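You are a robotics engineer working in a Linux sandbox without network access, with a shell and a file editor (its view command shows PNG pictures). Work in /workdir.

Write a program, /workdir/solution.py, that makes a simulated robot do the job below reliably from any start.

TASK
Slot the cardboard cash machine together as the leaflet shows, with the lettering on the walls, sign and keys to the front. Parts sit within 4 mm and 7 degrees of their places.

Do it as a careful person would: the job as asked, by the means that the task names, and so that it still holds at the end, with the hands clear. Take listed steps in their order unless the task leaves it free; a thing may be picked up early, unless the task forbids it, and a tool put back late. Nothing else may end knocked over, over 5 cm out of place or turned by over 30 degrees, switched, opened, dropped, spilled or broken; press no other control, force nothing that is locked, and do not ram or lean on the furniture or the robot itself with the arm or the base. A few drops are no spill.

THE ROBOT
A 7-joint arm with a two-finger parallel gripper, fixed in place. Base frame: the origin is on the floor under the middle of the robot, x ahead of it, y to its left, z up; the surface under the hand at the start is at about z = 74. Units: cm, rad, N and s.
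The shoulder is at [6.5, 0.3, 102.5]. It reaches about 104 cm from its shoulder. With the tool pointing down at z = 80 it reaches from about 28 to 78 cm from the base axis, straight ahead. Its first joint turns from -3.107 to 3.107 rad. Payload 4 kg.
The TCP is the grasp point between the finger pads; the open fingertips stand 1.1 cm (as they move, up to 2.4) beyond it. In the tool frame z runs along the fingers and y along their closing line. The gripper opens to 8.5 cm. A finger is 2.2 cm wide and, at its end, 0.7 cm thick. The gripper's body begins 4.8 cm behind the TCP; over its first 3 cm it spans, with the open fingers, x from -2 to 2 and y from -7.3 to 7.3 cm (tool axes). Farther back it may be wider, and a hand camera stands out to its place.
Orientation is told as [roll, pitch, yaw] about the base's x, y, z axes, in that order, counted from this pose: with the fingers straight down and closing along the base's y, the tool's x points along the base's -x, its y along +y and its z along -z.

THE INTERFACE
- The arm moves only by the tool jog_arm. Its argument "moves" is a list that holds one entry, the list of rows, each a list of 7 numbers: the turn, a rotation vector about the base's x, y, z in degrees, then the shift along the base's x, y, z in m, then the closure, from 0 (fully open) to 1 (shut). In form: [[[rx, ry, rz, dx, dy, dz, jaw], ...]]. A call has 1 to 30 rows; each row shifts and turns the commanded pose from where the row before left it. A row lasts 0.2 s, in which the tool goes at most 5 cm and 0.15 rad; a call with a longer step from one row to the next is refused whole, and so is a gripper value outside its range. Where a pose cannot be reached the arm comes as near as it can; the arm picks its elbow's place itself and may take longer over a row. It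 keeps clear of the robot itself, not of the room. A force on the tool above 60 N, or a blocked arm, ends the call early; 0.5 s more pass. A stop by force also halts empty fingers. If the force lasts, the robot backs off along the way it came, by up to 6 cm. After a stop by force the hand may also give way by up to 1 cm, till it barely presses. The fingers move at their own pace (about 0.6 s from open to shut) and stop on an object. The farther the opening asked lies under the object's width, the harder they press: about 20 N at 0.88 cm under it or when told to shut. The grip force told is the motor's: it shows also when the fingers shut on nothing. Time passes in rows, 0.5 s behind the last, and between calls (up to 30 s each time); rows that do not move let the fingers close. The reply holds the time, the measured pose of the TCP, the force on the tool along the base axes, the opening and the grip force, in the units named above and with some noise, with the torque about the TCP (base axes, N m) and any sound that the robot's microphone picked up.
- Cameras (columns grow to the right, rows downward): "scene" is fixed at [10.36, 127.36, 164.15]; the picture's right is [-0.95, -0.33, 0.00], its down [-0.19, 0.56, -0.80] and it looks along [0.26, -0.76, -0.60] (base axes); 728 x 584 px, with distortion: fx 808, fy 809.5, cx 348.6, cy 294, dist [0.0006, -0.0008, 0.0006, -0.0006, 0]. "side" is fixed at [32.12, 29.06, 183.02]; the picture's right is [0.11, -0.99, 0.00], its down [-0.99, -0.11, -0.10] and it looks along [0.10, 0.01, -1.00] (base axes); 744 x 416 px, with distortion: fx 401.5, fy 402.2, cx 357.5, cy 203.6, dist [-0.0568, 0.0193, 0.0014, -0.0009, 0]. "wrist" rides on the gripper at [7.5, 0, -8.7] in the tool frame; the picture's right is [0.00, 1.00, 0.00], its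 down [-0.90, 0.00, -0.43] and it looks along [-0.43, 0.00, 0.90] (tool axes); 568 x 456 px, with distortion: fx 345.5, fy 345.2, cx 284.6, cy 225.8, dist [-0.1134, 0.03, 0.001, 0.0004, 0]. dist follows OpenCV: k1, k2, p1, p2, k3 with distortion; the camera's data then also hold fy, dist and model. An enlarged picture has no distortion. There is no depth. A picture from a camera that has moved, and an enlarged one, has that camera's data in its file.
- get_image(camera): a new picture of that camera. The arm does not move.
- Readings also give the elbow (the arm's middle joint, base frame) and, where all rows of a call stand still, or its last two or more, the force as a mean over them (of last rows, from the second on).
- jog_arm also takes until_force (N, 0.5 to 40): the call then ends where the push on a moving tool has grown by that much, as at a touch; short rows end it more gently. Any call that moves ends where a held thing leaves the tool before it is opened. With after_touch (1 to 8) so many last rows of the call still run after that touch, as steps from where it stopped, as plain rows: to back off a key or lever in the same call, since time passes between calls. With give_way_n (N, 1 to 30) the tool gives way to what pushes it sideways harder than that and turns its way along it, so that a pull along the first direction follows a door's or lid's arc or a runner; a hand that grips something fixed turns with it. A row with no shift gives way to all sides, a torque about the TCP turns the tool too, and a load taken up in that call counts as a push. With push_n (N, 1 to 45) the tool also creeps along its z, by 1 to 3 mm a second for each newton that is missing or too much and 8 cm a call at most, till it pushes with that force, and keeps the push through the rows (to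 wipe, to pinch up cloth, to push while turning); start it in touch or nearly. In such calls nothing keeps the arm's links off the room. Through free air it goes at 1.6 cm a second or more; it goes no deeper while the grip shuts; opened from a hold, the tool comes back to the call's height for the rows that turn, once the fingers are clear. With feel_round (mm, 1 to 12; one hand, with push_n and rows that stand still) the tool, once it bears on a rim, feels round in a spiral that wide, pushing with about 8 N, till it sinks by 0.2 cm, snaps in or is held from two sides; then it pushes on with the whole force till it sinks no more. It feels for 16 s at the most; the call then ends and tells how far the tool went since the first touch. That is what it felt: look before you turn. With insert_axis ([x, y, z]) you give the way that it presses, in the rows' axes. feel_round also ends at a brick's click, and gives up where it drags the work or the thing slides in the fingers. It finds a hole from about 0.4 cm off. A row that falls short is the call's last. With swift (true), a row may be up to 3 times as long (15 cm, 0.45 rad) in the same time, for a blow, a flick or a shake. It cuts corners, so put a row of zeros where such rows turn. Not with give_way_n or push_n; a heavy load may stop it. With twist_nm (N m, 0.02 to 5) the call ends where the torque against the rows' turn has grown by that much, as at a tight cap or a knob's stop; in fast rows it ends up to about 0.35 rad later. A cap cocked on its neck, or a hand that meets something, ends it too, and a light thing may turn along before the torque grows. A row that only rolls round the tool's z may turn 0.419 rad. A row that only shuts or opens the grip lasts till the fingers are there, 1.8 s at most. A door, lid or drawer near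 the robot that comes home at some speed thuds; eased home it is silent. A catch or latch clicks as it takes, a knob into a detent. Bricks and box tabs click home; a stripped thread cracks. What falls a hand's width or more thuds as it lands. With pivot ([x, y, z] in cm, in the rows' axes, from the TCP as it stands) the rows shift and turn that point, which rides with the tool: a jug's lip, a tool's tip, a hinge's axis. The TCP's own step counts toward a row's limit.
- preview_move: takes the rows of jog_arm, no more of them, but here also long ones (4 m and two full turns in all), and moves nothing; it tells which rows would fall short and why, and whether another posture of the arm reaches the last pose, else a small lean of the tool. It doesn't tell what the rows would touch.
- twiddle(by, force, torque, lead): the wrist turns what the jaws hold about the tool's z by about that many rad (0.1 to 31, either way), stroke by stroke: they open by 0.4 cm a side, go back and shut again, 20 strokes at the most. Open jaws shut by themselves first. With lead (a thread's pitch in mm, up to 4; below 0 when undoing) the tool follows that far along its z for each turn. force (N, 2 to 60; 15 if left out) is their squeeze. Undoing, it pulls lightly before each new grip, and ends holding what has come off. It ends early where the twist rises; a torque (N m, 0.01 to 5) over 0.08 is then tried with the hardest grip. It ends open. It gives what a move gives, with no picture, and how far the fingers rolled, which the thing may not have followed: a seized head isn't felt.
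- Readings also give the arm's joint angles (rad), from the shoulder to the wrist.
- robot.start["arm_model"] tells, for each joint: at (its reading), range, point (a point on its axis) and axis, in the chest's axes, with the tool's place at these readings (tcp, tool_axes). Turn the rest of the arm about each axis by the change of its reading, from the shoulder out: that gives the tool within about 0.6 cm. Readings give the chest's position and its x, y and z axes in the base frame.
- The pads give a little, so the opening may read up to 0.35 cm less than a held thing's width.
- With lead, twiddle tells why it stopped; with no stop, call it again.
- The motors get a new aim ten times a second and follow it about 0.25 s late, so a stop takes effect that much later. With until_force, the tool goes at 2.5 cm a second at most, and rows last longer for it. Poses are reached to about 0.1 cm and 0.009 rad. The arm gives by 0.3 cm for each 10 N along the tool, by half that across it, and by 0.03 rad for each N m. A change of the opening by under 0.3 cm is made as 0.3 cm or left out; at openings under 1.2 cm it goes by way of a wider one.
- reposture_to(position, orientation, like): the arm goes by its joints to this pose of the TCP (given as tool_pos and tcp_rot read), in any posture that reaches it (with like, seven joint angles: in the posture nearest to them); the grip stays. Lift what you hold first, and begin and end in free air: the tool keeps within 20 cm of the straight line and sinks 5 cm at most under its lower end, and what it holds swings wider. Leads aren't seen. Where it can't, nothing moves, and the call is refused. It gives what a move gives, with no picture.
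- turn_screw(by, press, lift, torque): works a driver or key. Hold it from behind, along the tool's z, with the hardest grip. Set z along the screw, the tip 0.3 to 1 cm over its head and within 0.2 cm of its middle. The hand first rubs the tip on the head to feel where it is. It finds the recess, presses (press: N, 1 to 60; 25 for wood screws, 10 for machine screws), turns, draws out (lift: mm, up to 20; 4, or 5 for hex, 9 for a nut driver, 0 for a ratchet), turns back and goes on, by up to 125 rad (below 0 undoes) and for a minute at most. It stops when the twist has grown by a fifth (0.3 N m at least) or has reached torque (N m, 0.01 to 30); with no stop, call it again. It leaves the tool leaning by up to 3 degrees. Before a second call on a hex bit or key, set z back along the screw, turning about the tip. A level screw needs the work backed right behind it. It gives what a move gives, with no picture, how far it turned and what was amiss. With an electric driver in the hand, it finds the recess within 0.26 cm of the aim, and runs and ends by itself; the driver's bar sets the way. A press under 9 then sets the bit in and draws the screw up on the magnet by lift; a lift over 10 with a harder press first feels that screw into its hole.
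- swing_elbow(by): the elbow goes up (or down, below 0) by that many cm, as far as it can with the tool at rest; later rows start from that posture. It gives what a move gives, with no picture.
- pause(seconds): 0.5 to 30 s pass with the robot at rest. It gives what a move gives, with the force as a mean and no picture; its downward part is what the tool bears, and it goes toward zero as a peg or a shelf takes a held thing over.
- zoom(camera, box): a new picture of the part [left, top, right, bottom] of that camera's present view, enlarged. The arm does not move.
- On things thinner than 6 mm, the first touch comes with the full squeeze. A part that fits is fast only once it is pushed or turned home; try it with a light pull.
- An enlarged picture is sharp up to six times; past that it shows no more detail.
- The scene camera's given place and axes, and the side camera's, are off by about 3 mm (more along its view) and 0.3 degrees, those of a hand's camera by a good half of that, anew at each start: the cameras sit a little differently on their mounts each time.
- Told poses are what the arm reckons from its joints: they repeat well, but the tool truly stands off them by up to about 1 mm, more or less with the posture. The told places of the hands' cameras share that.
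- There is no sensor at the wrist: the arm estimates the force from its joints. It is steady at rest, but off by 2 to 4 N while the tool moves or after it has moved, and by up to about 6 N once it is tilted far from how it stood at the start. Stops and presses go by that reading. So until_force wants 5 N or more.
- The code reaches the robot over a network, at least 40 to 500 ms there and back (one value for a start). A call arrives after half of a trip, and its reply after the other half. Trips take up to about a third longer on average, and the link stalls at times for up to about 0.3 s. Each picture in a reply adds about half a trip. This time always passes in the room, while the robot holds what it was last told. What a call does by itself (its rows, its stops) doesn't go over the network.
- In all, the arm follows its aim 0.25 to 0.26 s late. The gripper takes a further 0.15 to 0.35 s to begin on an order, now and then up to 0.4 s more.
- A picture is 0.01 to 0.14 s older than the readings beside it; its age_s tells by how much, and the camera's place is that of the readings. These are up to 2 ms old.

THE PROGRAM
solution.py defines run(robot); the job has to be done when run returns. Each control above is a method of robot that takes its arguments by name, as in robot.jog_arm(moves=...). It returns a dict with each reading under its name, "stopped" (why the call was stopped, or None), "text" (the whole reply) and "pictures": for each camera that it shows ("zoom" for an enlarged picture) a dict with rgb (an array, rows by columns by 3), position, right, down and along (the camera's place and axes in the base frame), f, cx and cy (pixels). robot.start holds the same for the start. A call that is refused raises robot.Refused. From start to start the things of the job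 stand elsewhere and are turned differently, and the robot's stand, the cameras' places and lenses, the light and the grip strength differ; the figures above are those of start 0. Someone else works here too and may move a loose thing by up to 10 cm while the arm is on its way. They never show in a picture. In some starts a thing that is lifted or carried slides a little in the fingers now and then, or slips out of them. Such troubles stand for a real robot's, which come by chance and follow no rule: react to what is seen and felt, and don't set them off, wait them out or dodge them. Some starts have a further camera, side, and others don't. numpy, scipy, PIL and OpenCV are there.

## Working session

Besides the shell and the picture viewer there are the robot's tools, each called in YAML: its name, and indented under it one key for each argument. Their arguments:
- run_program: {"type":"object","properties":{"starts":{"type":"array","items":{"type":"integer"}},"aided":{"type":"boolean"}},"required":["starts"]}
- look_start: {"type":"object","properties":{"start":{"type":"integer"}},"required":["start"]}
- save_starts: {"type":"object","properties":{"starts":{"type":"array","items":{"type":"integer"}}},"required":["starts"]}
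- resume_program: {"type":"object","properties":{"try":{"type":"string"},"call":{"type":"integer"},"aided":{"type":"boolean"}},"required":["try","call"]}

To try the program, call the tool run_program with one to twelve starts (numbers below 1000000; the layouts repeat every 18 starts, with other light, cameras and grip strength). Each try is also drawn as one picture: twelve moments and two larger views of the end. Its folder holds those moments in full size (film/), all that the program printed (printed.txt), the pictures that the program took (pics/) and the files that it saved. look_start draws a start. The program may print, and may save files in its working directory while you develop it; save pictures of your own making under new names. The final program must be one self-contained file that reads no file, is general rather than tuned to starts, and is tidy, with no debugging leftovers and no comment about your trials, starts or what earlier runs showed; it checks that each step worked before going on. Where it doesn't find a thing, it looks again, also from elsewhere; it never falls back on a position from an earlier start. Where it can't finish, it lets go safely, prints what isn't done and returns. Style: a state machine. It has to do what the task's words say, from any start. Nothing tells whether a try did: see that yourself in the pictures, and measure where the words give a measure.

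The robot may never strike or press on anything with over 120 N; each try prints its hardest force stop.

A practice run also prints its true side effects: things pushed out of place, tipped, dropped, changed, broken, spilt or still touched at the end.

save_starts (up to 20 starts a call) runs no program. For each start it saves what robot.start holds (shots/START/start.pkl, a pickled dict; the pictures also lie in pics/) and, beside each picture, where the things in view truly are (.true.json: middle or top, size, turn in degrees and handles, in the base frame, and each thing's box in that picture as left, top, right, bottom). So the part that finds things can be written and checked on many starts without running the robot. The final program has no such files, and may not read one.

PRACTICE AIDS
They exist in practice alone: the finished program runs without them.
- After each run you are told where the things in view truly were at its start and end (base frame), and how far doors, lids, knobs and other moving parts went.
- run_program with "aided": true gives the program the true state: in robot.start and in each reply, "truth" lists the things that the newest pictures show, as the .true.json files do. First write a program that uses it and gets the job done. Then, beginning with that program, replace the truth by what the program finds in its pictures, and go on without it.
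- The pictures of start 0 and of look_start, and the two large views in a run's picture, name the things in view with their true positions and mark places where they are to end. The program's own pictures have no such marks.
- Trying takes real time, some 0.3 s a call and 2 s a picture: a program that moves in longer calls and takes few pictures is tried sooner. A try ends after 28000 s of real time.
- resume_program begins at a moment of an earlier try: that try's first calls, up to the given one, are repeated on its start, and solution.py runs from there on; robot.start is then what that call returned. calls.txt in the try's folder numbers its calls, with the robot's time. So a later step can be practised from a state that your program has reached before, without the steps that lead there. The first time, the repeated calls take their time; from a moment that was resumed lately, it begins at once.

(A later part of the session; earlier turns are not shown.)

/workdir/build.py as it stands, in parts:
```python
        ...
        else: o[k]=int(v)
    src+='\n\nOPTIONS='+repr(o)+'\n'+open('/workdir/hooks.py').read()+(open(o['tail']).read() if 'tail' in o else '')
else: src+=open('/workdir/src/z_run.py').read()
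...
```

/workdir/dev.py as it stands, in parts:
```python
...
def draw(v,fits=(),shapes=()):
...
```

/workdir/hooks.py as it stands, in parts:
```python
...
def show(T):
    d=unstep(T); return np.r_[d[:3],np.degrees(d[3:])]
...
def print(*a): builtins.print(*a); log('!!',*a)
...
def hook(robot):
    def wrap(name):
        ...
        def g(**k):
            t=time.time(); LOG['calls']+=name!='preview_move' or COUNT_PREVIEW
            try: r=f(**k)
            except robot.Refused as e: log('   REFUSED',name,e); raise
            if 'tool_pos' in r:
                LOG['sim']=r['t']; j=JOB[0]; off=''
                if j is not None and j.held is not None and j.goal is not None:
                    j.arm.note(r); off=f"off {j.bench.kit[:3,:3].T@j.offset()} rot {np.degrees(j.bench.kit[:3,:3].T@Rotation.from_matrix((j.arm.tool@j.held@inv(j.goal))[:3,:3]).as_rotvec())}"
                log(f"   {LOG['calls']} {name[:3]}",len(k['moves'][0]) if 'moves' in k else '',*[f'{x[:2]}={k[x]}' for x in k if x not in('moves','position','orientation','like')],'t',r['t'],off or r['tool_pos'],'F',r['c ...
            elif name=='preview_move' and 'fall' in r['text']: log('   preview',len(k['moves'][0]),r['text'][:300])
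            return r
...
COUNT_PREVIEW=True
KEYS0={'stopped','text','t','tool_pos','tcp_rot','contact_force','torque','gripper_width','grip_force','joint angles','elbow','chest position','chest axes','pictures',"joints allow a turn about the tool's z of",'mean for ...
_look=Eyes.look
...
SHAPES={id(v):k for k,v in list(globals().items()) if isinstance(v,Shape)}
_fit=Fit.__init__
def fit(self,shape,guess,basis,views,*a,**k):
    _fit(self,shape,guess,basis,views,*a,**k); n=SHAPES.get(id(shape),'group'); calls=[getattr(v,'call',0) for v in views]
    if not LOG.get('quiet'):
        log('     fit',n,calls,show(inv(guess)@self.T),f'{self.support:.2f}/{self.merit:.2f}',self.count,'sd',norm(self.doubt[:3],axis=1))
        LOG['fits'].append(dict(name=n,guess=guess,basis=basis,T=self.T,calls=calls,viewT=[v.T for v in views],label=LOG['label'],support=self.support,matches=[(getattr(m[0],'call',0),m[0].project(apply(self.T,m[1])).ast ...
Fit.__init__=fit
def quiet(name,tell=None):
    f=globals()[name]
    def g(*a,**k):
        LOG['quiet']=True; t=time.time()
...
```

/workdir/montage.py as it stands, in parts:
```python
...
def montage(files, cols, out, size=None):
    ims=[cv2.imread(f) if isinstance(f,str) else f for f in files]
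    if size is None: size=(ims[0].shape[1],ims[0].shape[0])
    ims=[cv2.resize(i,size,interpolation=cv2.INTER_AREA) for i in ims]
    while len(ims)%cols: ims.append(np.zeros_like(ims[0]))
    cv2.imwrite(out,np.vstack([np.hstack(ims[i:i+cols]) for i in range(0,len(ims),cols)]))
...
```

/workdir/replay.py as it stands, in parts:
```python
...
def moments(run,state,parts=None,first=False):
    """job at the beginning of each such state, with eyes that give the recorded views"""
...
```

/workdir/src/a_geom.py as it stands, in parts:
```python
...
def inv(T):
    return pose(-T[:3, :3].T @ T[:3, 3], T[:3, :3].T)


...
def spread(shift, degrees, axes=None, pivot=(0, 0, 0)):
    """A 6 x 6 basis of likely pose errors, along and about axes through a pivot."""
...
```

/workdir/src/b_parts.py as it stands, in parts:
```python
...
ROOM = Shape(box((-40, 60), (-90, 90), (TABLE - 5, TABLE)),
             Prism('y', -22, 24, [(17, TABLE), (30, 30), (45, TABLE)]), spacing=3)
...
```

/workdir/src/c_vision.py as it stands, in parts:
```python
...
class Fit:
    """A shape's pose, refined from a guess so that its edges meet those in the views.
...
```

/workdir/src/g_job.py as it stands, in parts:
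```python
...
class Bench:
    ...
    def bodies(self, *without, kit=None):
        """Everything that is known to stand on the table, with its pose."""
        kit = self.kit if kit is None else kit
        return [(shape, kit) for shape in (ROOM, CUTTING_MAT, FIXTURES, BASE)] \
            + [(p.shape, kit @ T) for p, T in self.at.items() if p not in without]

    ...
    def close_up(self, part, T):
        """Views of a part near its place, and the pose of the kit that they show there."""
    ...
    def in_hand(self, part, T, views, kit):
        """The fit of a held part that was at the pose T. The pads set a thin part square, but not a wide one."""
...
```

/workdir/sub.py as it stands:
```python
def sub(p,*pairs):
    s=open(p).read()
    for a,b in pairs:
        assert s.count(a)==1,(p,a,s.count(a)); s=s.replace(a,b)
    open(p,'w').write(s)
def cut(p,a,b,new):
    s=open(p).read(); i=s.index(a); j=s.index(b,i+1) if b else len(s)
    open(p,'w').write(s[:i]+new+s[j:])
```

View /workdir/v/o.png

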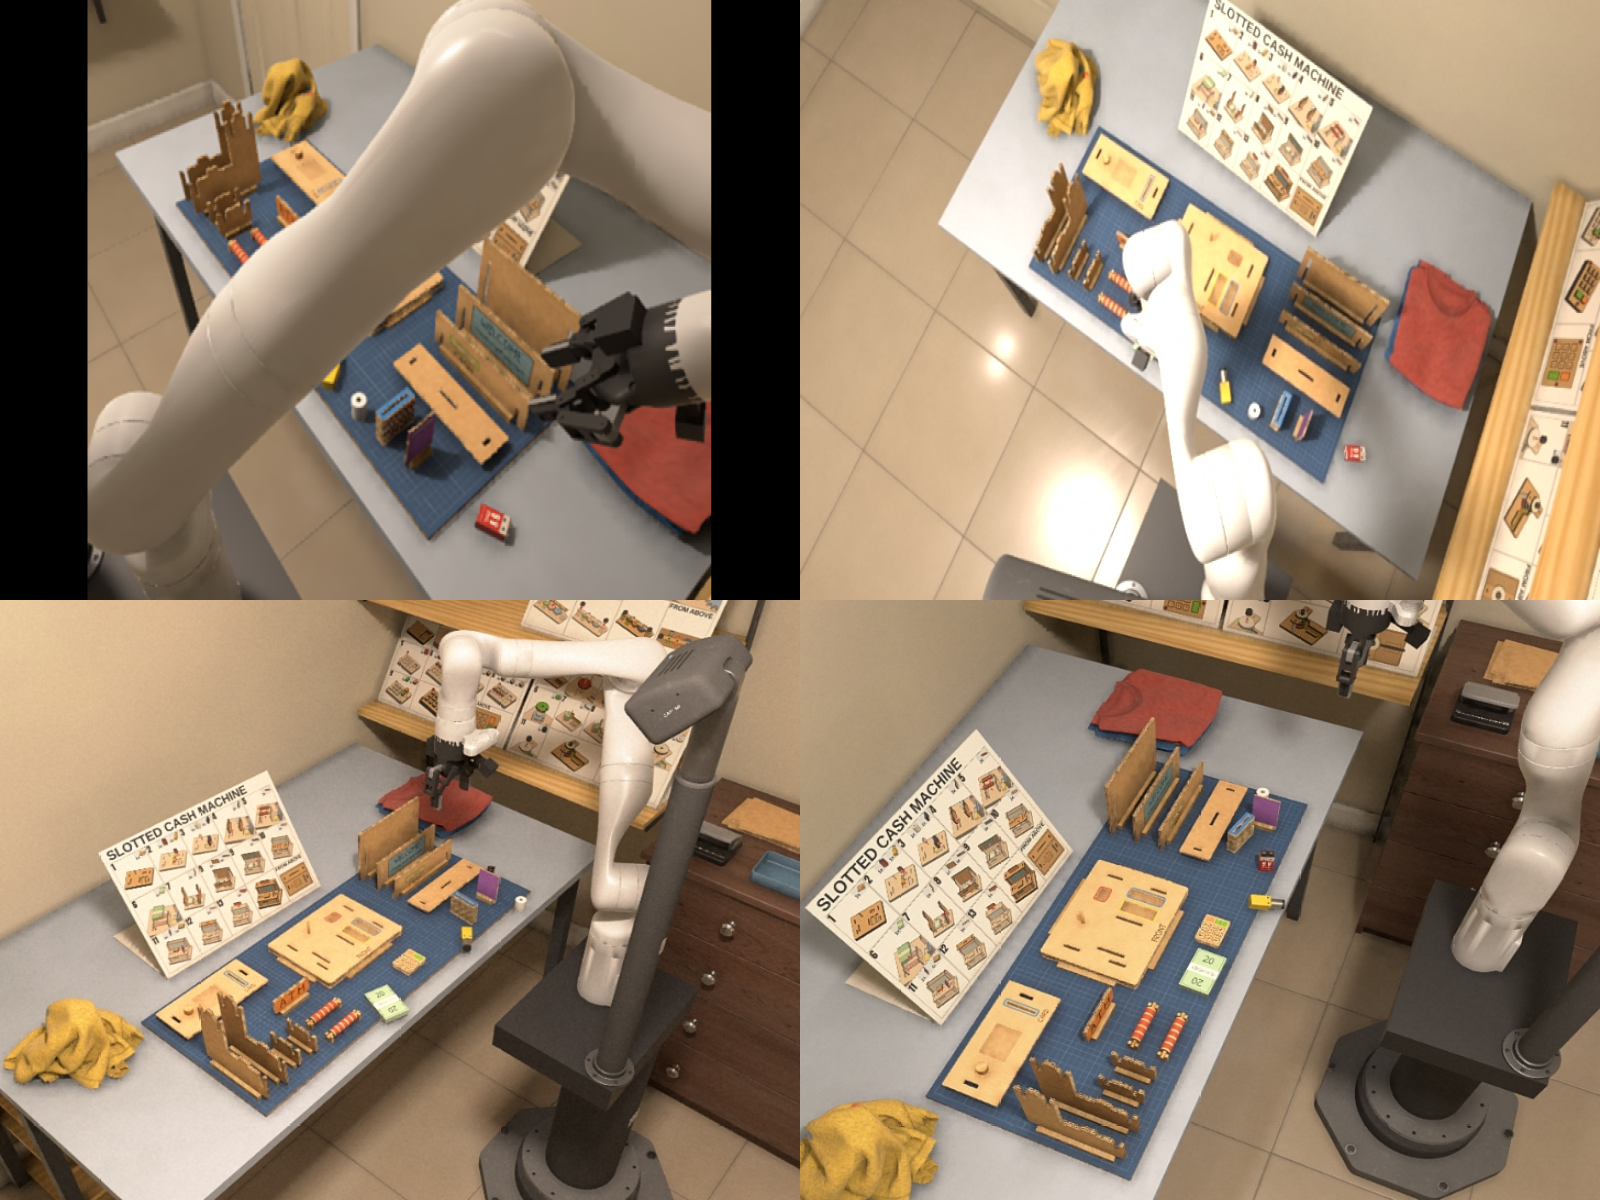

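```bash
cd /workdir
sed -n '/== front wall:plan/,/== screen:recover/p' runs/015_start8/dev.txt | grep -v 'like' | sed 's/stopped in row.*//' | cut -c1-170 | head -120
```

```text
== front wall:plan call 271 real 1081
     choose_grasp c0.88 w0.6 o1.6 r1.7 tcp[ 0.00 -2.72  2.56] z[ 0.00 -0.00 -1.00] cam[ 0.00  1.00 -0.00] 1s
== front wall:approach call 271 real 1082
   273 jog 21 t 384.6 [55.08, 2.35, 85.09] F [-0.7, -0.3, -0.1] w 1.68 0.2 q [-0.0, 0.6, -0.1, 1.6, 0.1, 0.9, 1.5] 6s 
     fit FRONT [274] [ 0.04  0.01 -0.00  0.02  0.09 -0.20] 1.00/0.71 118 sd [0.04 0.09 0.06]
     fit FRONT [274] [ 0.07  0.01 -0.00  0.02 -0.43 -0.20] 1.00/0.71 119 sd [0.03 0.09 0.06]
     fit FRONT [274] [ 0.01  0.01 -0.00  0.02  0.63 -0.19] 1.00/0.69 139 sd [0.01 0.09 0.06]
     fit FRONT [274] [ 0.04  0.01 -0.01  0.02  0.09 -0.23] 1.00/0.71 118 sd [0.04 0.09 0.06]
     fit FRONT [274] [ 0.16 -0.00 -0.00  0.02 -2.57 -0.24] 1.00/0.70 112 sd [0.01 0.09 0.06]
     fit FRONT [274] [ 0.04  0.02 -0.01  0.02  0.09 -0.22] 1.00/0.71 118 sd [0.04 0.09 0.06]
     fit FRONT [274] [ 0.04  0.01 -0.00  0.02  0.12 -0.19] 1.00/0.71 120 sd [0.03 0.09 0.06]
     fit FRONT [274] [ 0.04  0.02 -0.01  0.02  0.09 -0.22] 1.00/0.71 118 sd [0.04 0.09 0.06]
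     fit KEYS [275] [-0.02 -0.02  0.01 -0.60 -0.08  0.39] 1.00/0.71 120 sd [0.02 0.09 0.10]
== front wall:grip call 275 real 1095
   276 jog 1 t 386.3 [55.02, 2.33, 84.7] F [-0.3, 0.9, -0.8] w 1.68 0.1 2s 
   277 jog 9 un=7 t 388.8 [55.03, 2.29, 80.88] F [0.6, -2.0, 0.2] w 1.68 0.0 3s 
   278 jog 2 un=7 t 389.9 [55.07, 2.3, 80.38] F [0.1, -1.9, 0.5] w 1.68 0.1 2s 
   279 jog 1 t 391.4 [55.03, 2.31, 80.37] F [-0.3, -1.3, -0.6] w 0.6 21.9 4s 
   280 jog 3 t 392.6 off [  6.69 -28.99   0.04] rot [ 0.02 -0.17 -0.45] F [-0.3, -0.1, -1.3] w 0.6 22.2 5s 
== front wall:carry call 280 real 1111
   282 jog 14 t 396.4 off [-0.03  0.01  7.15] rot [-0.10  0.12  0.06] F [1.5, 1.3, 0.2] w 0.6 21.9 q [0.6, 0.7, -0.1, 1.4, 0.1, 1.1, 0.9] 8s 
== front wall:align call 282 real 1120
     fit group [283] [ 0.05 -0.02 -0.03 -0.05 -0.05 -0.34] 0.95/0.54 500 sd [0.01 0.01 0.02]
     fit group [284] [-0.11 -0.01 -0.05 -0.01  0.06  0.18] 0.92/0.56 500 sd [0.02 0.05 0.06]
     fit FRONT [283, 284] [ 0.02  0.21  0.21  1.02  0.20 -0.18] 0.95/0.59 310 sd [0.01 0.03 0.03]
     fit FRONT [283, 284] [ 0.02  0.21  0.20  1.00  0.20 -0.19] 0.95/0.58 310 sd [0.01 0.03 0.03]
     fit FRONT [283, 284] [ 0.02  0.21  0.21  1.06  0.22 -0.19] 0.94/0.58 310 sd [0.01 0.03 0.03]
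     fit FRONT [283, 284] [ 0.02  0.22  0.20  1.12  0.19 -0.18] 0.96/0.59 313 sd [0.01 0.04 0.03]
     fit FRONT [283, 284] [ 0.02  0.23  0.19  1.14  0.20 -0.17] 0.96/0.59 313 sd [0.01 0.04 0.03]
     fit FRONT [283, 284] [ 0.02  0.21  0.21  1.05  0.21 -0.19] 0.94/0.58 310 sd [0.01 0.03 0.03]
     fit FRONT [283, 284] [ 0.02  0.21  0.20  1.03  0.20 -0.19] 0.95/0.58 310 sd [0.01 0.03 0.03]
     fit FRONT [283, 284] [ 0.02  0.22  0.20  1.05  0.20 -0.18] 0.96/0.59 313 sd [0.01 0.03 0.03]
     fit FRONT [283, 284] [ 0.01  0.33  0.28  1.17  0.31 -0.11] 0.96/0.62 313 sd [0.01 0.04 0.04]
     fit FRONT [283, 284] [ 0.01  0.33  0.29  1.15  0.32 -0.11] 0.95/0.62 311 sd [0.01 0.04 0.04]
     fit FRONT [283, 284] [ 0.01  0.38  0.30  0.66  0.34 -0.11] 0.94/0.62 313 sd [0.01 0.04 0.04]
     fit FRONT [283, 284] [ 0.01  0.37  0.31  0.62  0.35 -0.11] 0.95/0.62 311 sd [0.01 0.04 0.04]
     fit FRONT [283, 284] [ 0.01  0.38  0.30  0.67  0.35 -0.11] 0.95/0.62 313 sd [0.01 0.04 0.04]
     fit FRONT [283, 284] [ 0.01  0.33  0.28  1.13  0.31 -0.11] 0.96/0.62 313 sd [0.01 0.04 0.04]
     fit FRONT [283, 284] [ 0.01  0.34  0.29  1.16  0.33 -0.11] 0.96/0.62 313 sd [0.01 0.04 0.04]
     fit FRONT [283, 284] [ 0.01  0.37  0.29  0.67  0.34 -0.11] 0.94/0.61 310 sd [0.01 0.04 0.04]
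     fit FRONT [283, 284] [-0.01  0.02  0.01  0.02  0.13  0.00] 0.94/0.62 310 sd [0.01 0.04 0.03]
     fit FRONT [283, 284] [-0.01  0.01  0.00  0.03  0.13 -0.00] 0.93/0.62 310 sd [0.01 0.04 0.03]
     fit FRONT [283, 284] [-0.01  0.01  0.01  0.01  0.13  0.00] 0.93/0.62 310 sd [0.01 0.04 0.03]
     fit FRONT [283, 284] [-0.01  0.02  0.01  0.02  0.13  0.00] 0.94/0.62 310 sd [0.01 0.04 0.03]
     fit FRONT [283, 284] [-0.01  0.02  0.00  0.04  0.13 -0.00] 0.93/0.62 310 sd [0.01 0.04 0.03]
     fit FRONT [283, 284] [-0.01  0.02  0.01  0.02  0.13  0.00] 0.93/0.62 310 sd [0.01 0.04 0.03]
     fit FRONT [283, 284] [-0.01  0.02  0.01  0.02  0.13  0.00] 0.93/0.62 310 sd [0.01 0.04 0.03]
     fit FRONT [283, 284] [-0.01  0.02  0.01  0.03  0.13  0.00] 0.93/0.62 310 sd [0.01 0.04 0.03]
     fit group [283, 284] [-0.01 -0.03 -0.02 -0.03  0.04  0.02] 0.96/0.60 594 sd [0.01 0.01 0.01]
== front wall:insert call 284 real 1126
   285 jog 3 t 399.3 off [-0.01 -0.07  6.44] rot [-0.04 -0.06  0.20] F [1.2, -0.2, 0.6] w 0.6 21.7 6s 
   286 jog 20 un=6 t 404.3 off [0.04 0.04 1.95] rot [ 0.36 -0.12  0.32] F [0.3, -0.5, 0.3] w 0.6 21.5 17s 
   287 jog 12 un=9 t 407.6 off [0.03 0.32 0.21] rot [-0.33 -0.23  0.44] F [0.8, -0.6, 0.7] w 0.6 22.1 15s 
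   288 jog 4 un=9 t 409.3 off [-0.00  0.30  0.21] rot [-0.33 -0.12  0.43] F [0.0, -0.5, 1.0] w 0.6 21.5 8s 
== front wall:release call 288 real 1171
   289 jog 1 t 410.6 off [0.01 0.32 0.21] rot [-0.33 -0.12  0.43] F [0.3, 0.0, -0.3] w 1.68 0.1 5s 
   290 jog 4 t 412.1 [48.39, 31.38, 87.25] F [-1.3, 1.1, -0.2] w 1.68 0.1 2s 
== front wall:verify call 290 real 1178
     fit group [291] [ 0.06 -0.03 -0.03 -0.04  0.02 -0.19] 0.92/0.53 500 sd [0.01 0.01 0.02]
     fit group [292] [-0.05 -0.13 -0.22 -0.05  0.07  0.24] 0.95/0.57 500 sd [0.02 0.05 0.06]
     fit FRONT [291, 292] [ 0.00 -0.25 -0.07  0.55  0.41  0.13] 0.97/0.65 417 sd [0.01 0.04 0.04]
     fit FRONT [291, 292] [ 0.00 -0.17 -0.09  1.11  0.51  0.21] 0.97/0.66 418 sd [0.01 0.04 0.04]
     fit FRONT [291, 292] [ 0.01 -0.26 -0.02  0.26  0.16  0.15] 0.97/0.65 415 sd [0.00 0.04 0.04]
     fit FRONT [291, 292] [ 0.00 -0.11 -0.11  1.44  0.51  0.27] 0.99/0.66 407 sd [0.01 0.04 0.04]
     fit FRONT [291, 292] [ 0.01 -0.10 -0.11  1.53  0.49  0.28] 0.98/0.67 411 sd [0.01 0.04 0.04]
     fit FRONT [291, 292] [ 0.01 -0.10 -0.10  1.50  0.48  0.29] 0.99/0.66 401 sd [0.01 0.04 0.04]
     fit FRONT [291, 292] [ 0.00 -0.07 -0.10  1.68  0.50  0.30] 0.98/0.67 388 sd [0.00 0.04 0.03]
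     fit FRONT [291, 292] [ 0.01 -0.21 -0.10  0.97  0.45  0.18] 0.98/0.66 418 sd [0.01 0.04 0.04]
     seated front wall [0.04 0.24 0.06 1.27 0.38 0.42]
== front wall:choose call 292 real 1182
== back wall:plan call 292 real 1182
     choose_grasp c1.29 w0.6 o1.6 r1.7 tcp[ 0.00 -0.93  6.88] z[ 0.00  0.26 -0.97] cam[0.00 0.97 0.26] 1s
== back wall:approach call 292 real 1183
   294 jog 12 t 417.7 [65.06, 2.85, 93.19] F [2.1, -0.3, 0.5] w 1.68 0.1 q [-0.2, 0.8, -0.2, 1.1, -0.1, 1.3, 1.7] 5s 
     fit BACK [295] [ 0.03 -0.01 -0.00  0.09  0.12 -0.13] 1.00/0.72 128 sd [0.07 0.18 0.06]
     fit BACK [295] [-0.00 -0.02  0.00  0.09  0.41 -0.13] 0.99/0.71 140 sd [0.03 0.18 0.06]
     fit BACK [295] [-0.03 -0.02  0.00  0.09  0.63 -0.11] 0.99/0.71 144 sd [0.03 0.18 0.06]
     fit BACK [295] [ 0.03 -0.01 -0.00  0.09  0.11 -0.13] 1.00/0.72 128 sd [0.07 0.18 0.06]
     fit BACK [295] [-0.01 -0.02  0.00  0.08  0.47 -0.12] 0.99/0.71 158 sd [0.02 0.18 0.06]
     fit BACK [295] [ 0.03 -0.01 -0.00  0.09  0.12 -0.13] 1.00/0.72 128 sd [0.07 0.18 0.06]
     fit BACK [295] [ 0.03 -0.02  0.00  0.09  0.11 -0.13] 1.00/0.72 128 sd [0.07 0.18 0.06]
     fit BACK [295] [ 0.03 -0.01 -0.00  0.10  0.12 -0.13] 1.00/0.72 128 sd [0.07 0.18 0.06]
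     fit KEYS [296] [-0.02 -0.01  0.01 -0.89  0.07  0.34] 1.00/0.71 120 sd [0.01 0.09 0.10]
== back wall:grip call 296 real 1194
   297 jog 1 t 419.5 [65.07, 3.01, 92.84] F [0.5, -0.2, 0.8] w 1.68 0.1 1s 
   298 jog 9 un=7 t 421.9 [65.0, 3.89, 89.14] F [1.2, -0.5, -0.1] w 1.68 0.1 3s 
   299 jog 2 un=7 t 423.0 [65.04, 4.04, 88.71] F [1.1, 0.3, 0.1] w 1.68 0.1 2s 
   300 jog 1 t 424.3 [65.05, 4.05, 88.71] F [1.3, 0.5, 0.1] w 0.6 22.2 3s 
   301 jog 2 t 425.4 off [  3.40 -29.03  -0.02] rot [ 0.09  0.23 -0.05] F [1.0, 1.0, -1.0] w 0.6 21.6 3s 
== back wall:carry call 301 real 1207
   303 jog 15 t 429.5 off [ 0.01  0.08 15.16] rot [-0.02 -0.11 -0.08] F [0.6, 0.9, -2.0] w 0.6 21.0 q [0.4, 0.8, -0.2, 0.7, -0.1, 1.5, 1.1] 8s 
== back wall:align call 303 real 1215
     fit group [304] [-0.03 -0.07 -0.05  0.03  0.01  0.03] 0.93/0.56 500 sd [0.02 0.02 0.05]
     fit group [305] [ 0.10 -0.14 -0.19 -0.01  0.02  0.02] 0.95/0.58 500 sd [0.02 0.06 0.07]
     fit BACK [304, 305] [-0.02 -0.02 -0.09 -0.07  0.40 -0.11] 0.94/0.57 340 sd [0.01 0.02 0.02]
     fit BACK [304, 305] [-0.02 -0.02 -0.08 -0.13  0.41 -0.11] 0.94/0.56 340 sd [0.01 0.02 0.02]
     fit BACK [304, 305] [-0.10  0.09  0.03  0.30  0.31 -0.06] 0.94/0.56 338 sd [0.01 0.02 0.02]
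     fit BACK [304, 305] [-0.06  0.01 -0.12 -0.04  0.06 -0.07] 0.96/0.58 340 sd [0.01 0.02 0.02]
     fit BACK [304, 305] [-0.02 -0.02 -0.09 -0.07  0.40 -0.11] 0.94/0.57 340 sd [0.01 0.02 0.02]
     fit BACK [304, 305] [-0.06  0.01 -0.12 -0.02  0.06 -0.07] 0.96/0.58 340 sd [0.01 0.02 0.02]
     fit BACK [304, 305] [-0.02 -0.01 -0.09 -0.07  0.40 -0.11] 0.94/0.57 340 sd [0.01 0.02 0.02]
     fit BACK [304, 305] [-0.02 -0.01 -0.08 -0.06  0.41 -0.11] 0.93/0.56 340 sd [0.01 0.02 0.02]
     fit BACK [304, 305] [ 0.01 -0.11 -0.26 -0.46  0.16 -0.17] 0.93/0.57 346 sd [0.01 0.02 0.02]
     fit BACK [304, 305] [ 0.01 -0.16 -0.29 -0.04  0.10 -0.16] 0.97/0.58 342 sd [0.01 0.02 0.02]
     fit BACK [304, 305] [ 0.01 -0.11 -0.26 -0.43  0.16 -0.18] 0.93/0.58 344 sd [0.01 0.02 0.02]
     fit BACK [304, 305] [-0.06  0.00 -0.12 -0.03  0.05 -0.08] 0.96/0.59 338 sd [0.01 0.02 0.02]
     fit BACK [304, 305] [-0.02 -0.03 -0.09 -0.12  0.40 -0.12] 0.94/0.56 341 sd [0.01 0.02 0.02]
     fit BACK [304, 305] [-0.06  0.00 -0.13 -0.00  0.04 -0.08] 0.96/0.59 338 sd [0.01 0.02 0.02]
     fit BACK [304, 305] [ 0.01 -0.15 -0.29 -0.11  0.14 -0.17] 0.94/0.57 344 sd [0.01 0.02 0.02]
     fit BACK [304, 305] [ 0.01 -0.15 -0.27 -0.11  0.10 -0.18] 0.96/0.57 346 sd [0.01 0.02 0.02]
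     fit BACK [304, 305] [-0.00  0.01 -0.00  0.01  0.01 -0.02] 0.97/0.60 338 sd [0.01 0.02 0.02]
     fit BACK [304, 305] [-0.00  0.01 -0.00  0.00  0.01 -0.02] 0.97/0.60 338 sd [0.01 0.02 0.02]
     fit BACK [304, 305] [-0.00  0.01 -0.00  0.02  0.01 -0.01] 0.96/0.60 338 sd [0.01 0.02 0.02]
     fit BACK [304, 305] [-0.00  0.01  0.00  0.00  0.02 -0.01] 0.96/0.60 340 sd [0.01 0.02 0.02]
     fit BACK [304, 305] [-0.00  0.01 -0.00  0.00  0.01 -0.01] 0.96/0.60 338 sd [0.01 0.02 0.02]
     fit BACK [304, 305] [-0.00  0.01  0.00  0.00  0.02 -0.01] 0.96/0.60 340 sd [0.01 0.02 0.02]
     fit BACK [304, 305] [-0.00  0.01  0.00  0.01  0.02 -0.01] 0.96/0.60 340 sd [0.01 0.02 0.02]
     fit BACK [304, 305] [-0.00  0.01 -0.00  0.01  0.02 -0.02] 0.96/0.60 338 sd [0.01 0.02 0.02]
     fit group [304, 305] [ 0.00 -0.02 -0.01  0.00 -0.01  0.02] 0.94/0.58 746 sd [0.01 0.01 0.01]
== back wall:insert call 305 real 1220
```

```bash
cd /workdir && python - <<'E'
from sub import *
sub('hooks.py',('''    _fit(self,shape,guess,basis,views,*a,**k); n=SHAPES''','''    _fit(self,shape,guess,basis,views,*a,**k)
    if 'seed' not in k: tell(self,shape,guess,basis,views)
_best=Fit.best
def best(*a):
    f=_best(*a); tell(f,*a[:4]); return f
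Fit.best=best
def tell(self,shape,guess,basis,views):
    n=SHAPES'''),
("'mean force'}","'mean force','hardest press of base, trunk or arm so far','stops so far'}"),
("for x in r if x not in KEYS0]","for x in r if x not in KEYS0 and not x.startswith('stopped')]"))
E
sed -n '/== screen:plan/,/== screen:recover/p' runs/015_start8/dev.txt | grep -v 'like' | awk '/fit SCREEN/{n++; if(n%8) next} {print}' | sed 's/stopped in row.*/STOP/' | cut -c1-150 | head -75
```

```text
== screen:plan call 313 real 1274
     choose_grasp c0.81 w0.6 o1.6 r1.7 tcp[ 0.00 -0.02  3.60] z[ 0.00 -0.00 -1.00] cam[ 0.00 -1.00  0.00] 1s
== screen:approach call 313 real 1275
   315 jog 30 t 458.1 [59.98, 5.04, 87.07] F [1.0, -0.4, 0.1] w 1.68 0.0 q [0.4, 0.8, 0.6, 1.4, -0.4, 1.1, -1.3] 7s 
     fit SCREEN [316] [ 0.07 -0.01 -0.00 -0.03  0.19 -0.11] 0.96/0.68 136 sd [0.05 0.10 0.06]
     fit KEYS [317] [-0.03 -0.03 -0.03 -1.20 -0.03  0.42] 1.00/0.74 120 sd [0.02 0.09 0.10]
== screen:grip call 317 real 1287
   318 jog 1 t 459.8 [60.09, 4.95, 86.66] F [1.0, -1.1, 0.9] w 1.68 0.1 1s 
   319 jog 9 un=7 t 462.4 [60.1, 5.09, 82.94] F [0.8, 0.9, 0.1] w 1.68 0.0 3s 
   320 jog 2 un=7 t 463.5 [60.06, 4.97, 82.51] F [0.6, 0.4, -0.4] w 1.68 0.0 2s 
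   321 jog 1 t 465.0 [60.04, 4.96, 82.41] F [0.6, -0.2, -0.2] w 0.6 21.5 4s 
   322 jog 3 t 466.3 off [  2.13 -28.91  -5.93] rot [ 0.07 -0.11 -0.54] F [0.4, -0.4, -0.2] w 0.6 21.5 3s 
== screen:carry call 322 real 1300
   324 jog 15 t 470.2 off [-0.08 -0.02  9.16] rot [-0.10  0.00  0.26] F [-0.2, -0.5, -1.6] w 0.6 21.2 q [0.8, 0.8, 0.6, 0.8, -0.4, 1.6, -1.9] 7s 
== screen:align call 324 real 1308
     fit group [325] [ 0.15 -0.13 -0.00  0.01 -0.04  0.07] 0.94/0.59 500 sd [0.01 0.01 0.03]
     fit group [326] [-0.18  0.06 -0.05 -0.04  0.06  0.01] 0.92/0.56 500 sd [0.02 0.06 0.06]
     fit SCREEN [325, 326] [ 0.05  0.15  0.05  0.01 -0.00 -0.03] 0.95/0.58 311 sd [0.01 0.03 0.02]
     fit SCREEN [325, 326] [-0.03  0.43  0.36  0.47  0.36  0.15] 0.92/0.58 322 sd [0.01 0.03 0.02]
     fit SCREEN [325, 326] [-0.02  0.06  0.04  0.06  0.07  0.07] 0.93/0.60 314 sd [0.01 0.03 0.02]
     fit group [325, 326] [-0.00 -0.02 -0.00 -0.03  0.01  0.06] 0.97/0.59 734 sd [0.01 0.01 0.01]
== screen:insert call 326 real 1312
   327 jog 3 t 473.2 off [-0.00  0.02  8.47] rot [0.20 0.24 0.05] F [-0.4, 0.5, -1.4] w 0.6 22.0 4s 
   328 jog 20 un=6 t 477.4 off [-0.01  0.04  5.25] rot [0.37 0.24 0.05] F [0.1, -0.9, 0.3] w 0.6 21.6 12s STOP
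   329 jog 20 un=9 t 478.9 off [-0.02  0.04  5.24] rot [0.37 0.24 0.05] F [0.2, -0.4, 0.3] w 0.6 21.5 6s STOP
   330 jog 20 un=6 t 481.0 off [-0.03 -0.03  5.21] rot [0.31 0.24 0.05] F [0.2, 0.6, 0.1] w 0.6 21.5 8s STOP
   331 jog 20 un=9 t 482.4 off [-0.03 -0.03  5.21] rot [0.31 0.24 0.05] F [0.4, 0.2, -0.3] w 0.6 21.8 6s STOP
   332 jog 20 un=6 t 484.5 off [0.10 0.01 5.25] rot [0.20 0.36 0.05] F [0.1, -0.5, -1.5] w 0.6 21.5 7s STOP
   333 jog 20 un=9 t 486.0 off [ 0.08 -0.02  5.24] rot [0.20 0.36 0.05] F [0.4, -0.8, -2.8] w 0.6 21.5 6s STOP
   334 jog 5 t 487.8 off [ 0.17 -0.06  8.75] rot [0.20 0.13 0.10] F [-0.2, 0.6, -1.8] w 0.6 21.6 6s 
== screen:align call 334 real 1367
     fit group [335] [ 0.16 -0.09 -0.01  0.02 -0.02  0.03] 0.93/0.58 500 sd [0.01 0.01 0.03]
     fit group [336] [-0.09 -0.04 -0.20 -0.07  0.05 -0.07] 0.93/0.52 500 sd [0.02 0.06 0.07]
     fit SCREEN [335, 336] [ 0.01 -0.01  0.04 -0.54  0.16 -0.10] 0.95/0.58 317 sd [0.01 0.03 0.02]
     fit SCREEN [335, 336] [-0.01  0.04  0.18 -0.12  0.43 -0.08] 0.95/0.59 314 sd [0.01 0.03 0.02]
     fit SCREEN [335, 336] [-0.01  0.02  0.02  0.00  0.10  0.01] 0.96/0.61 312 sd [0.01 0.03 0.02]
     fit group [335, 336] [-0.00 -0.03  0.02 -0.03  0.01  0.05] 0.95/0.58 718 sd [0.01 0.01 0.01]
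== screen:insert call 336 real 1371
   337 jog 2 t 490.6 off [-0.10 -0.12  8.39] rot [ 0.14 -0.05 -0.37] F [-0.8, 0.6, -0.5] w 0.6 21.8 4s 
   338 jog 20 un=6 t 494.7 off [-0.22 -0.05  5.38] rot [ 0.14 -0.05 -0.37] F [0.0, 1.3, -0.3] w 0.6 21.7 11s STOP
   339 jog 20 un=9 t 496.1 off [-0.22 -0.06  5.38] rot [ 0.14 -0.05 -0.37] F [-0.1, 0.3, 0.9] w 0.6 22.2 6s STOP
   340 jog 20 un=6 t 500.8 off [0.11 0.21 0.56] rot [-0.09  0.00 -0.37] F [0.6, -1.3, 0.3] w 0.6 21.9 23s 
   341 jog 6 un=6 t 502.5 off [-0.01  0.23  0.40] rot [ 0.03  0.00 -0.31] F [0.0, -1.3, 0.7] w 0.6 21.2 7s STOP
   342 jog 5 un=9 t 504.5 off [-0.01  0.22  0.38] rot [ 0.14 -0.11 -0.19] F [0.3, -1.0, 0.1] w 0.6 22.0 9s STOP
   343 jog 10 un=6 t 506.5 off [0.04 0.03 0.61] rot [ 0.60 -0.11 -0.20] F [-1.0, 2.1, -1.3] w 0.6 22.1 10s STOP
   344 jog 7 un=9 t 508.6 off [0.07 0.06 0.49] rot [ 0.55 -0.45 -0.20] F [-1.0, 1.0, -0.5] w 0.6 21.4 9s STOP
   345 jog 11 t 511.5 off [ 0.13 -0.28  8.81] rot [-0.09 -0.17 -0.31] F [0.8, 0.5, -1.1] w 0.6 21.2 q [0.8, 0.8, 0.6, 0.8, -0.4, 1.5, -1.9] 12s 
== screen:align call 345 real 1462
     fit group [346] [ 0.15 -0.18  0.12  0.01 -0.03 -0.02] 0.86/0.49 500 sd [0.01 0.01 0.03]
     fit group [347] [-0.00 -0.56  0.20  0.02 -0.15  0.06] 0.70/0.38 500 sd [0.02 0.07 0.07]
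     fit SCREEN [346, 347] [ 0.01  0.31 -0.06  0.37 -0.01 -0.16] 0.61/0.38 309 sd [0.01 0.03 0.03]
     fit SCREEN [346, 347] [-0.03  0.50 -0.59  1.35  0.61  0.07] 0.93/0.57 325 sd [0.01 0.03 0.02]
     fit SCREEN [346, 347] [-0.01  0.03  0.02  0.00  0.13  0.02] 0.93/0.62 332 sd [0.01 0.02 0.02]
     fit group [346, 347] [-0.07 -0.01  0.07  0.04 -0.03  0.41] 0.84/0.44 699 sd [0.01 0.01 0.01]
   348 jog 2 t 514.3 off [0.20 0.40 9.22] rot [ 0.12 -0.26 -0.10] F [-1.3, -0.4, -0.6] w 0.6 21.7 8s 
== screen:align call 348 real 1475
     fit group [349] [ 0.16 -0.11  0.05 -0.00 -0.02 -0.01] 0.85/0.48 500 sd [0.01 0.01 0.04]
     fit group [350] [-0.28 -0.66  0.13 -0.02 -0.06  0.08] 0.64/0.31 500 sd [0.02 0.07 0.07]
     fit SCREEN [349, 350] [-0.03  0.04 -0.17 -0.22  0.06 -0.19] 0.59/0.39 334 sd [0.01 0.03 0.02]
     fit SCREEN [349, 350] [-0.02  0.78  0.75  0.08  0.35 -0.04] 0.89/0.54 330 sd [0.01 0.02 0.02]
     fit SCREEN [349, 350] [-0.00  0.00  0.01 -0.04  0.07 -0.01] 0.92/0.58 318 sd [0.01 0.02 0.02]
     fit group [349, 350] [ 0.02 -0.02 -0.04  0.01 -0.04  0.08] 0.78/0.42 721 sd [0.01 0.01 0.01]
   351 jog 1 t 517.0 off [0.14 0.92 9.97] rot [0.03 0.01 0.21] F [-1.5, -1.1, 0.1] w 0.6 21.8 7s 
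== screen:align call 351 real 1488
     fit group [352] [ 0.13 -0.09 -0.06 -0.02 -0.03 -0.17] 0.94/0.60 500 sd [0.01 0.01 0.03]
     fit group [353] [-0.09  0.04 -0.05  0.00  0.07 -0.07] 0.91/0.54 500 sd [0.02 0.06 0.07]
     fit SCREEN [352, 353] [-0.03  0.13 -0.30 -0.19  0.30 -0.18] 0.75/0.43 332 sd [0.01 0.02 0.02]
     fit SCREEN [352, 353] [-0.02 -1.19 -0.32  0.01  0.35 -0.02] 0.94/0.55 324 sd [0.01 0.03 0.02]
     fit SCREEN [352, 353] [-0.00  0.01  0.00  0.03  0.07  0.01] 0.92/0.60 317 sd [0.01 0.03 0.02]
     fit group [352, 353] [-0.01 -0.02  0.00 -0.05  0.01  0.02] 0.94/0.58 712 sd [0.01 0.01 0.01]
   354 jog 1 t 519.5 off [ 0.17 -0.18  9.64] rot [ 0.05  0.12 -0.13] F [-0.7, -1.3, 0.0] w 0.6 22.0 4s 
== screen:align call 354 real 1497
     fit group [355] [ 0.14 -0.09 -0.02 -0.03 -0.02 -0.12] 0.94/0.60 500 sd [0.01 0.01 0.03]
     fit group [356] [-0.10 -0.04 -0.17 -0.01  0.07 -0.01] 0.93/0.54 500 sd [0.02 0.06 0.07]
     fit SCREEN [355, 356] [-0.00 -0.01  0.15 -0.39  0.25 -0.03] 0.95/0.57 323 sd [0.01 0.03 0.02]
```

```bash
cd /workdir && cat > t22.py <<'E'
from replay import *
j=next(moments(sys.argv[1],'align',[sys.argv[2]])); b=j.bench; p=j.part; T=j.arm.tool@inv(j.grasp.tool)
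views,kit=b.close_up(p,T); f=b.in_hand(p,T,views,kit); print(show(inv(T)@f.T),f.merit)
f0=Fit(p.shape,T,spread(0.01,0.05),views,b.bodies(kit=kit)[3:]); print(show(inv(T)@f0.T),f0.merit)
for vs in (views[:1],views[1:]):
    g=Fit.best(p.shape,T,spread(0.2,0.5),vs,b.bodies(kit=kit)[3:]); print('single',show(inv(T)@g.T),g.merit)
montage([draw(v,[x]) for x in (f0,f) for v in views],2,'v/o.png',(900,720))
E
python t22.py 015_start8 screen
```

```text
[ 0.058  0.179  0.099 -0.129 -0.075 -0.101] 0.5812336305079581
[ 0.056  0.015  0.01  -0.006 -0.001 -0.128] 0.5002898944466404
single [ 0.033  0.001 -0.013 -0.315  0.013  0.079] 0.6103221788482002
single [ 0.097  0.101  0.096  0.048  0.395 -0.129] 0.6241915567596698
```

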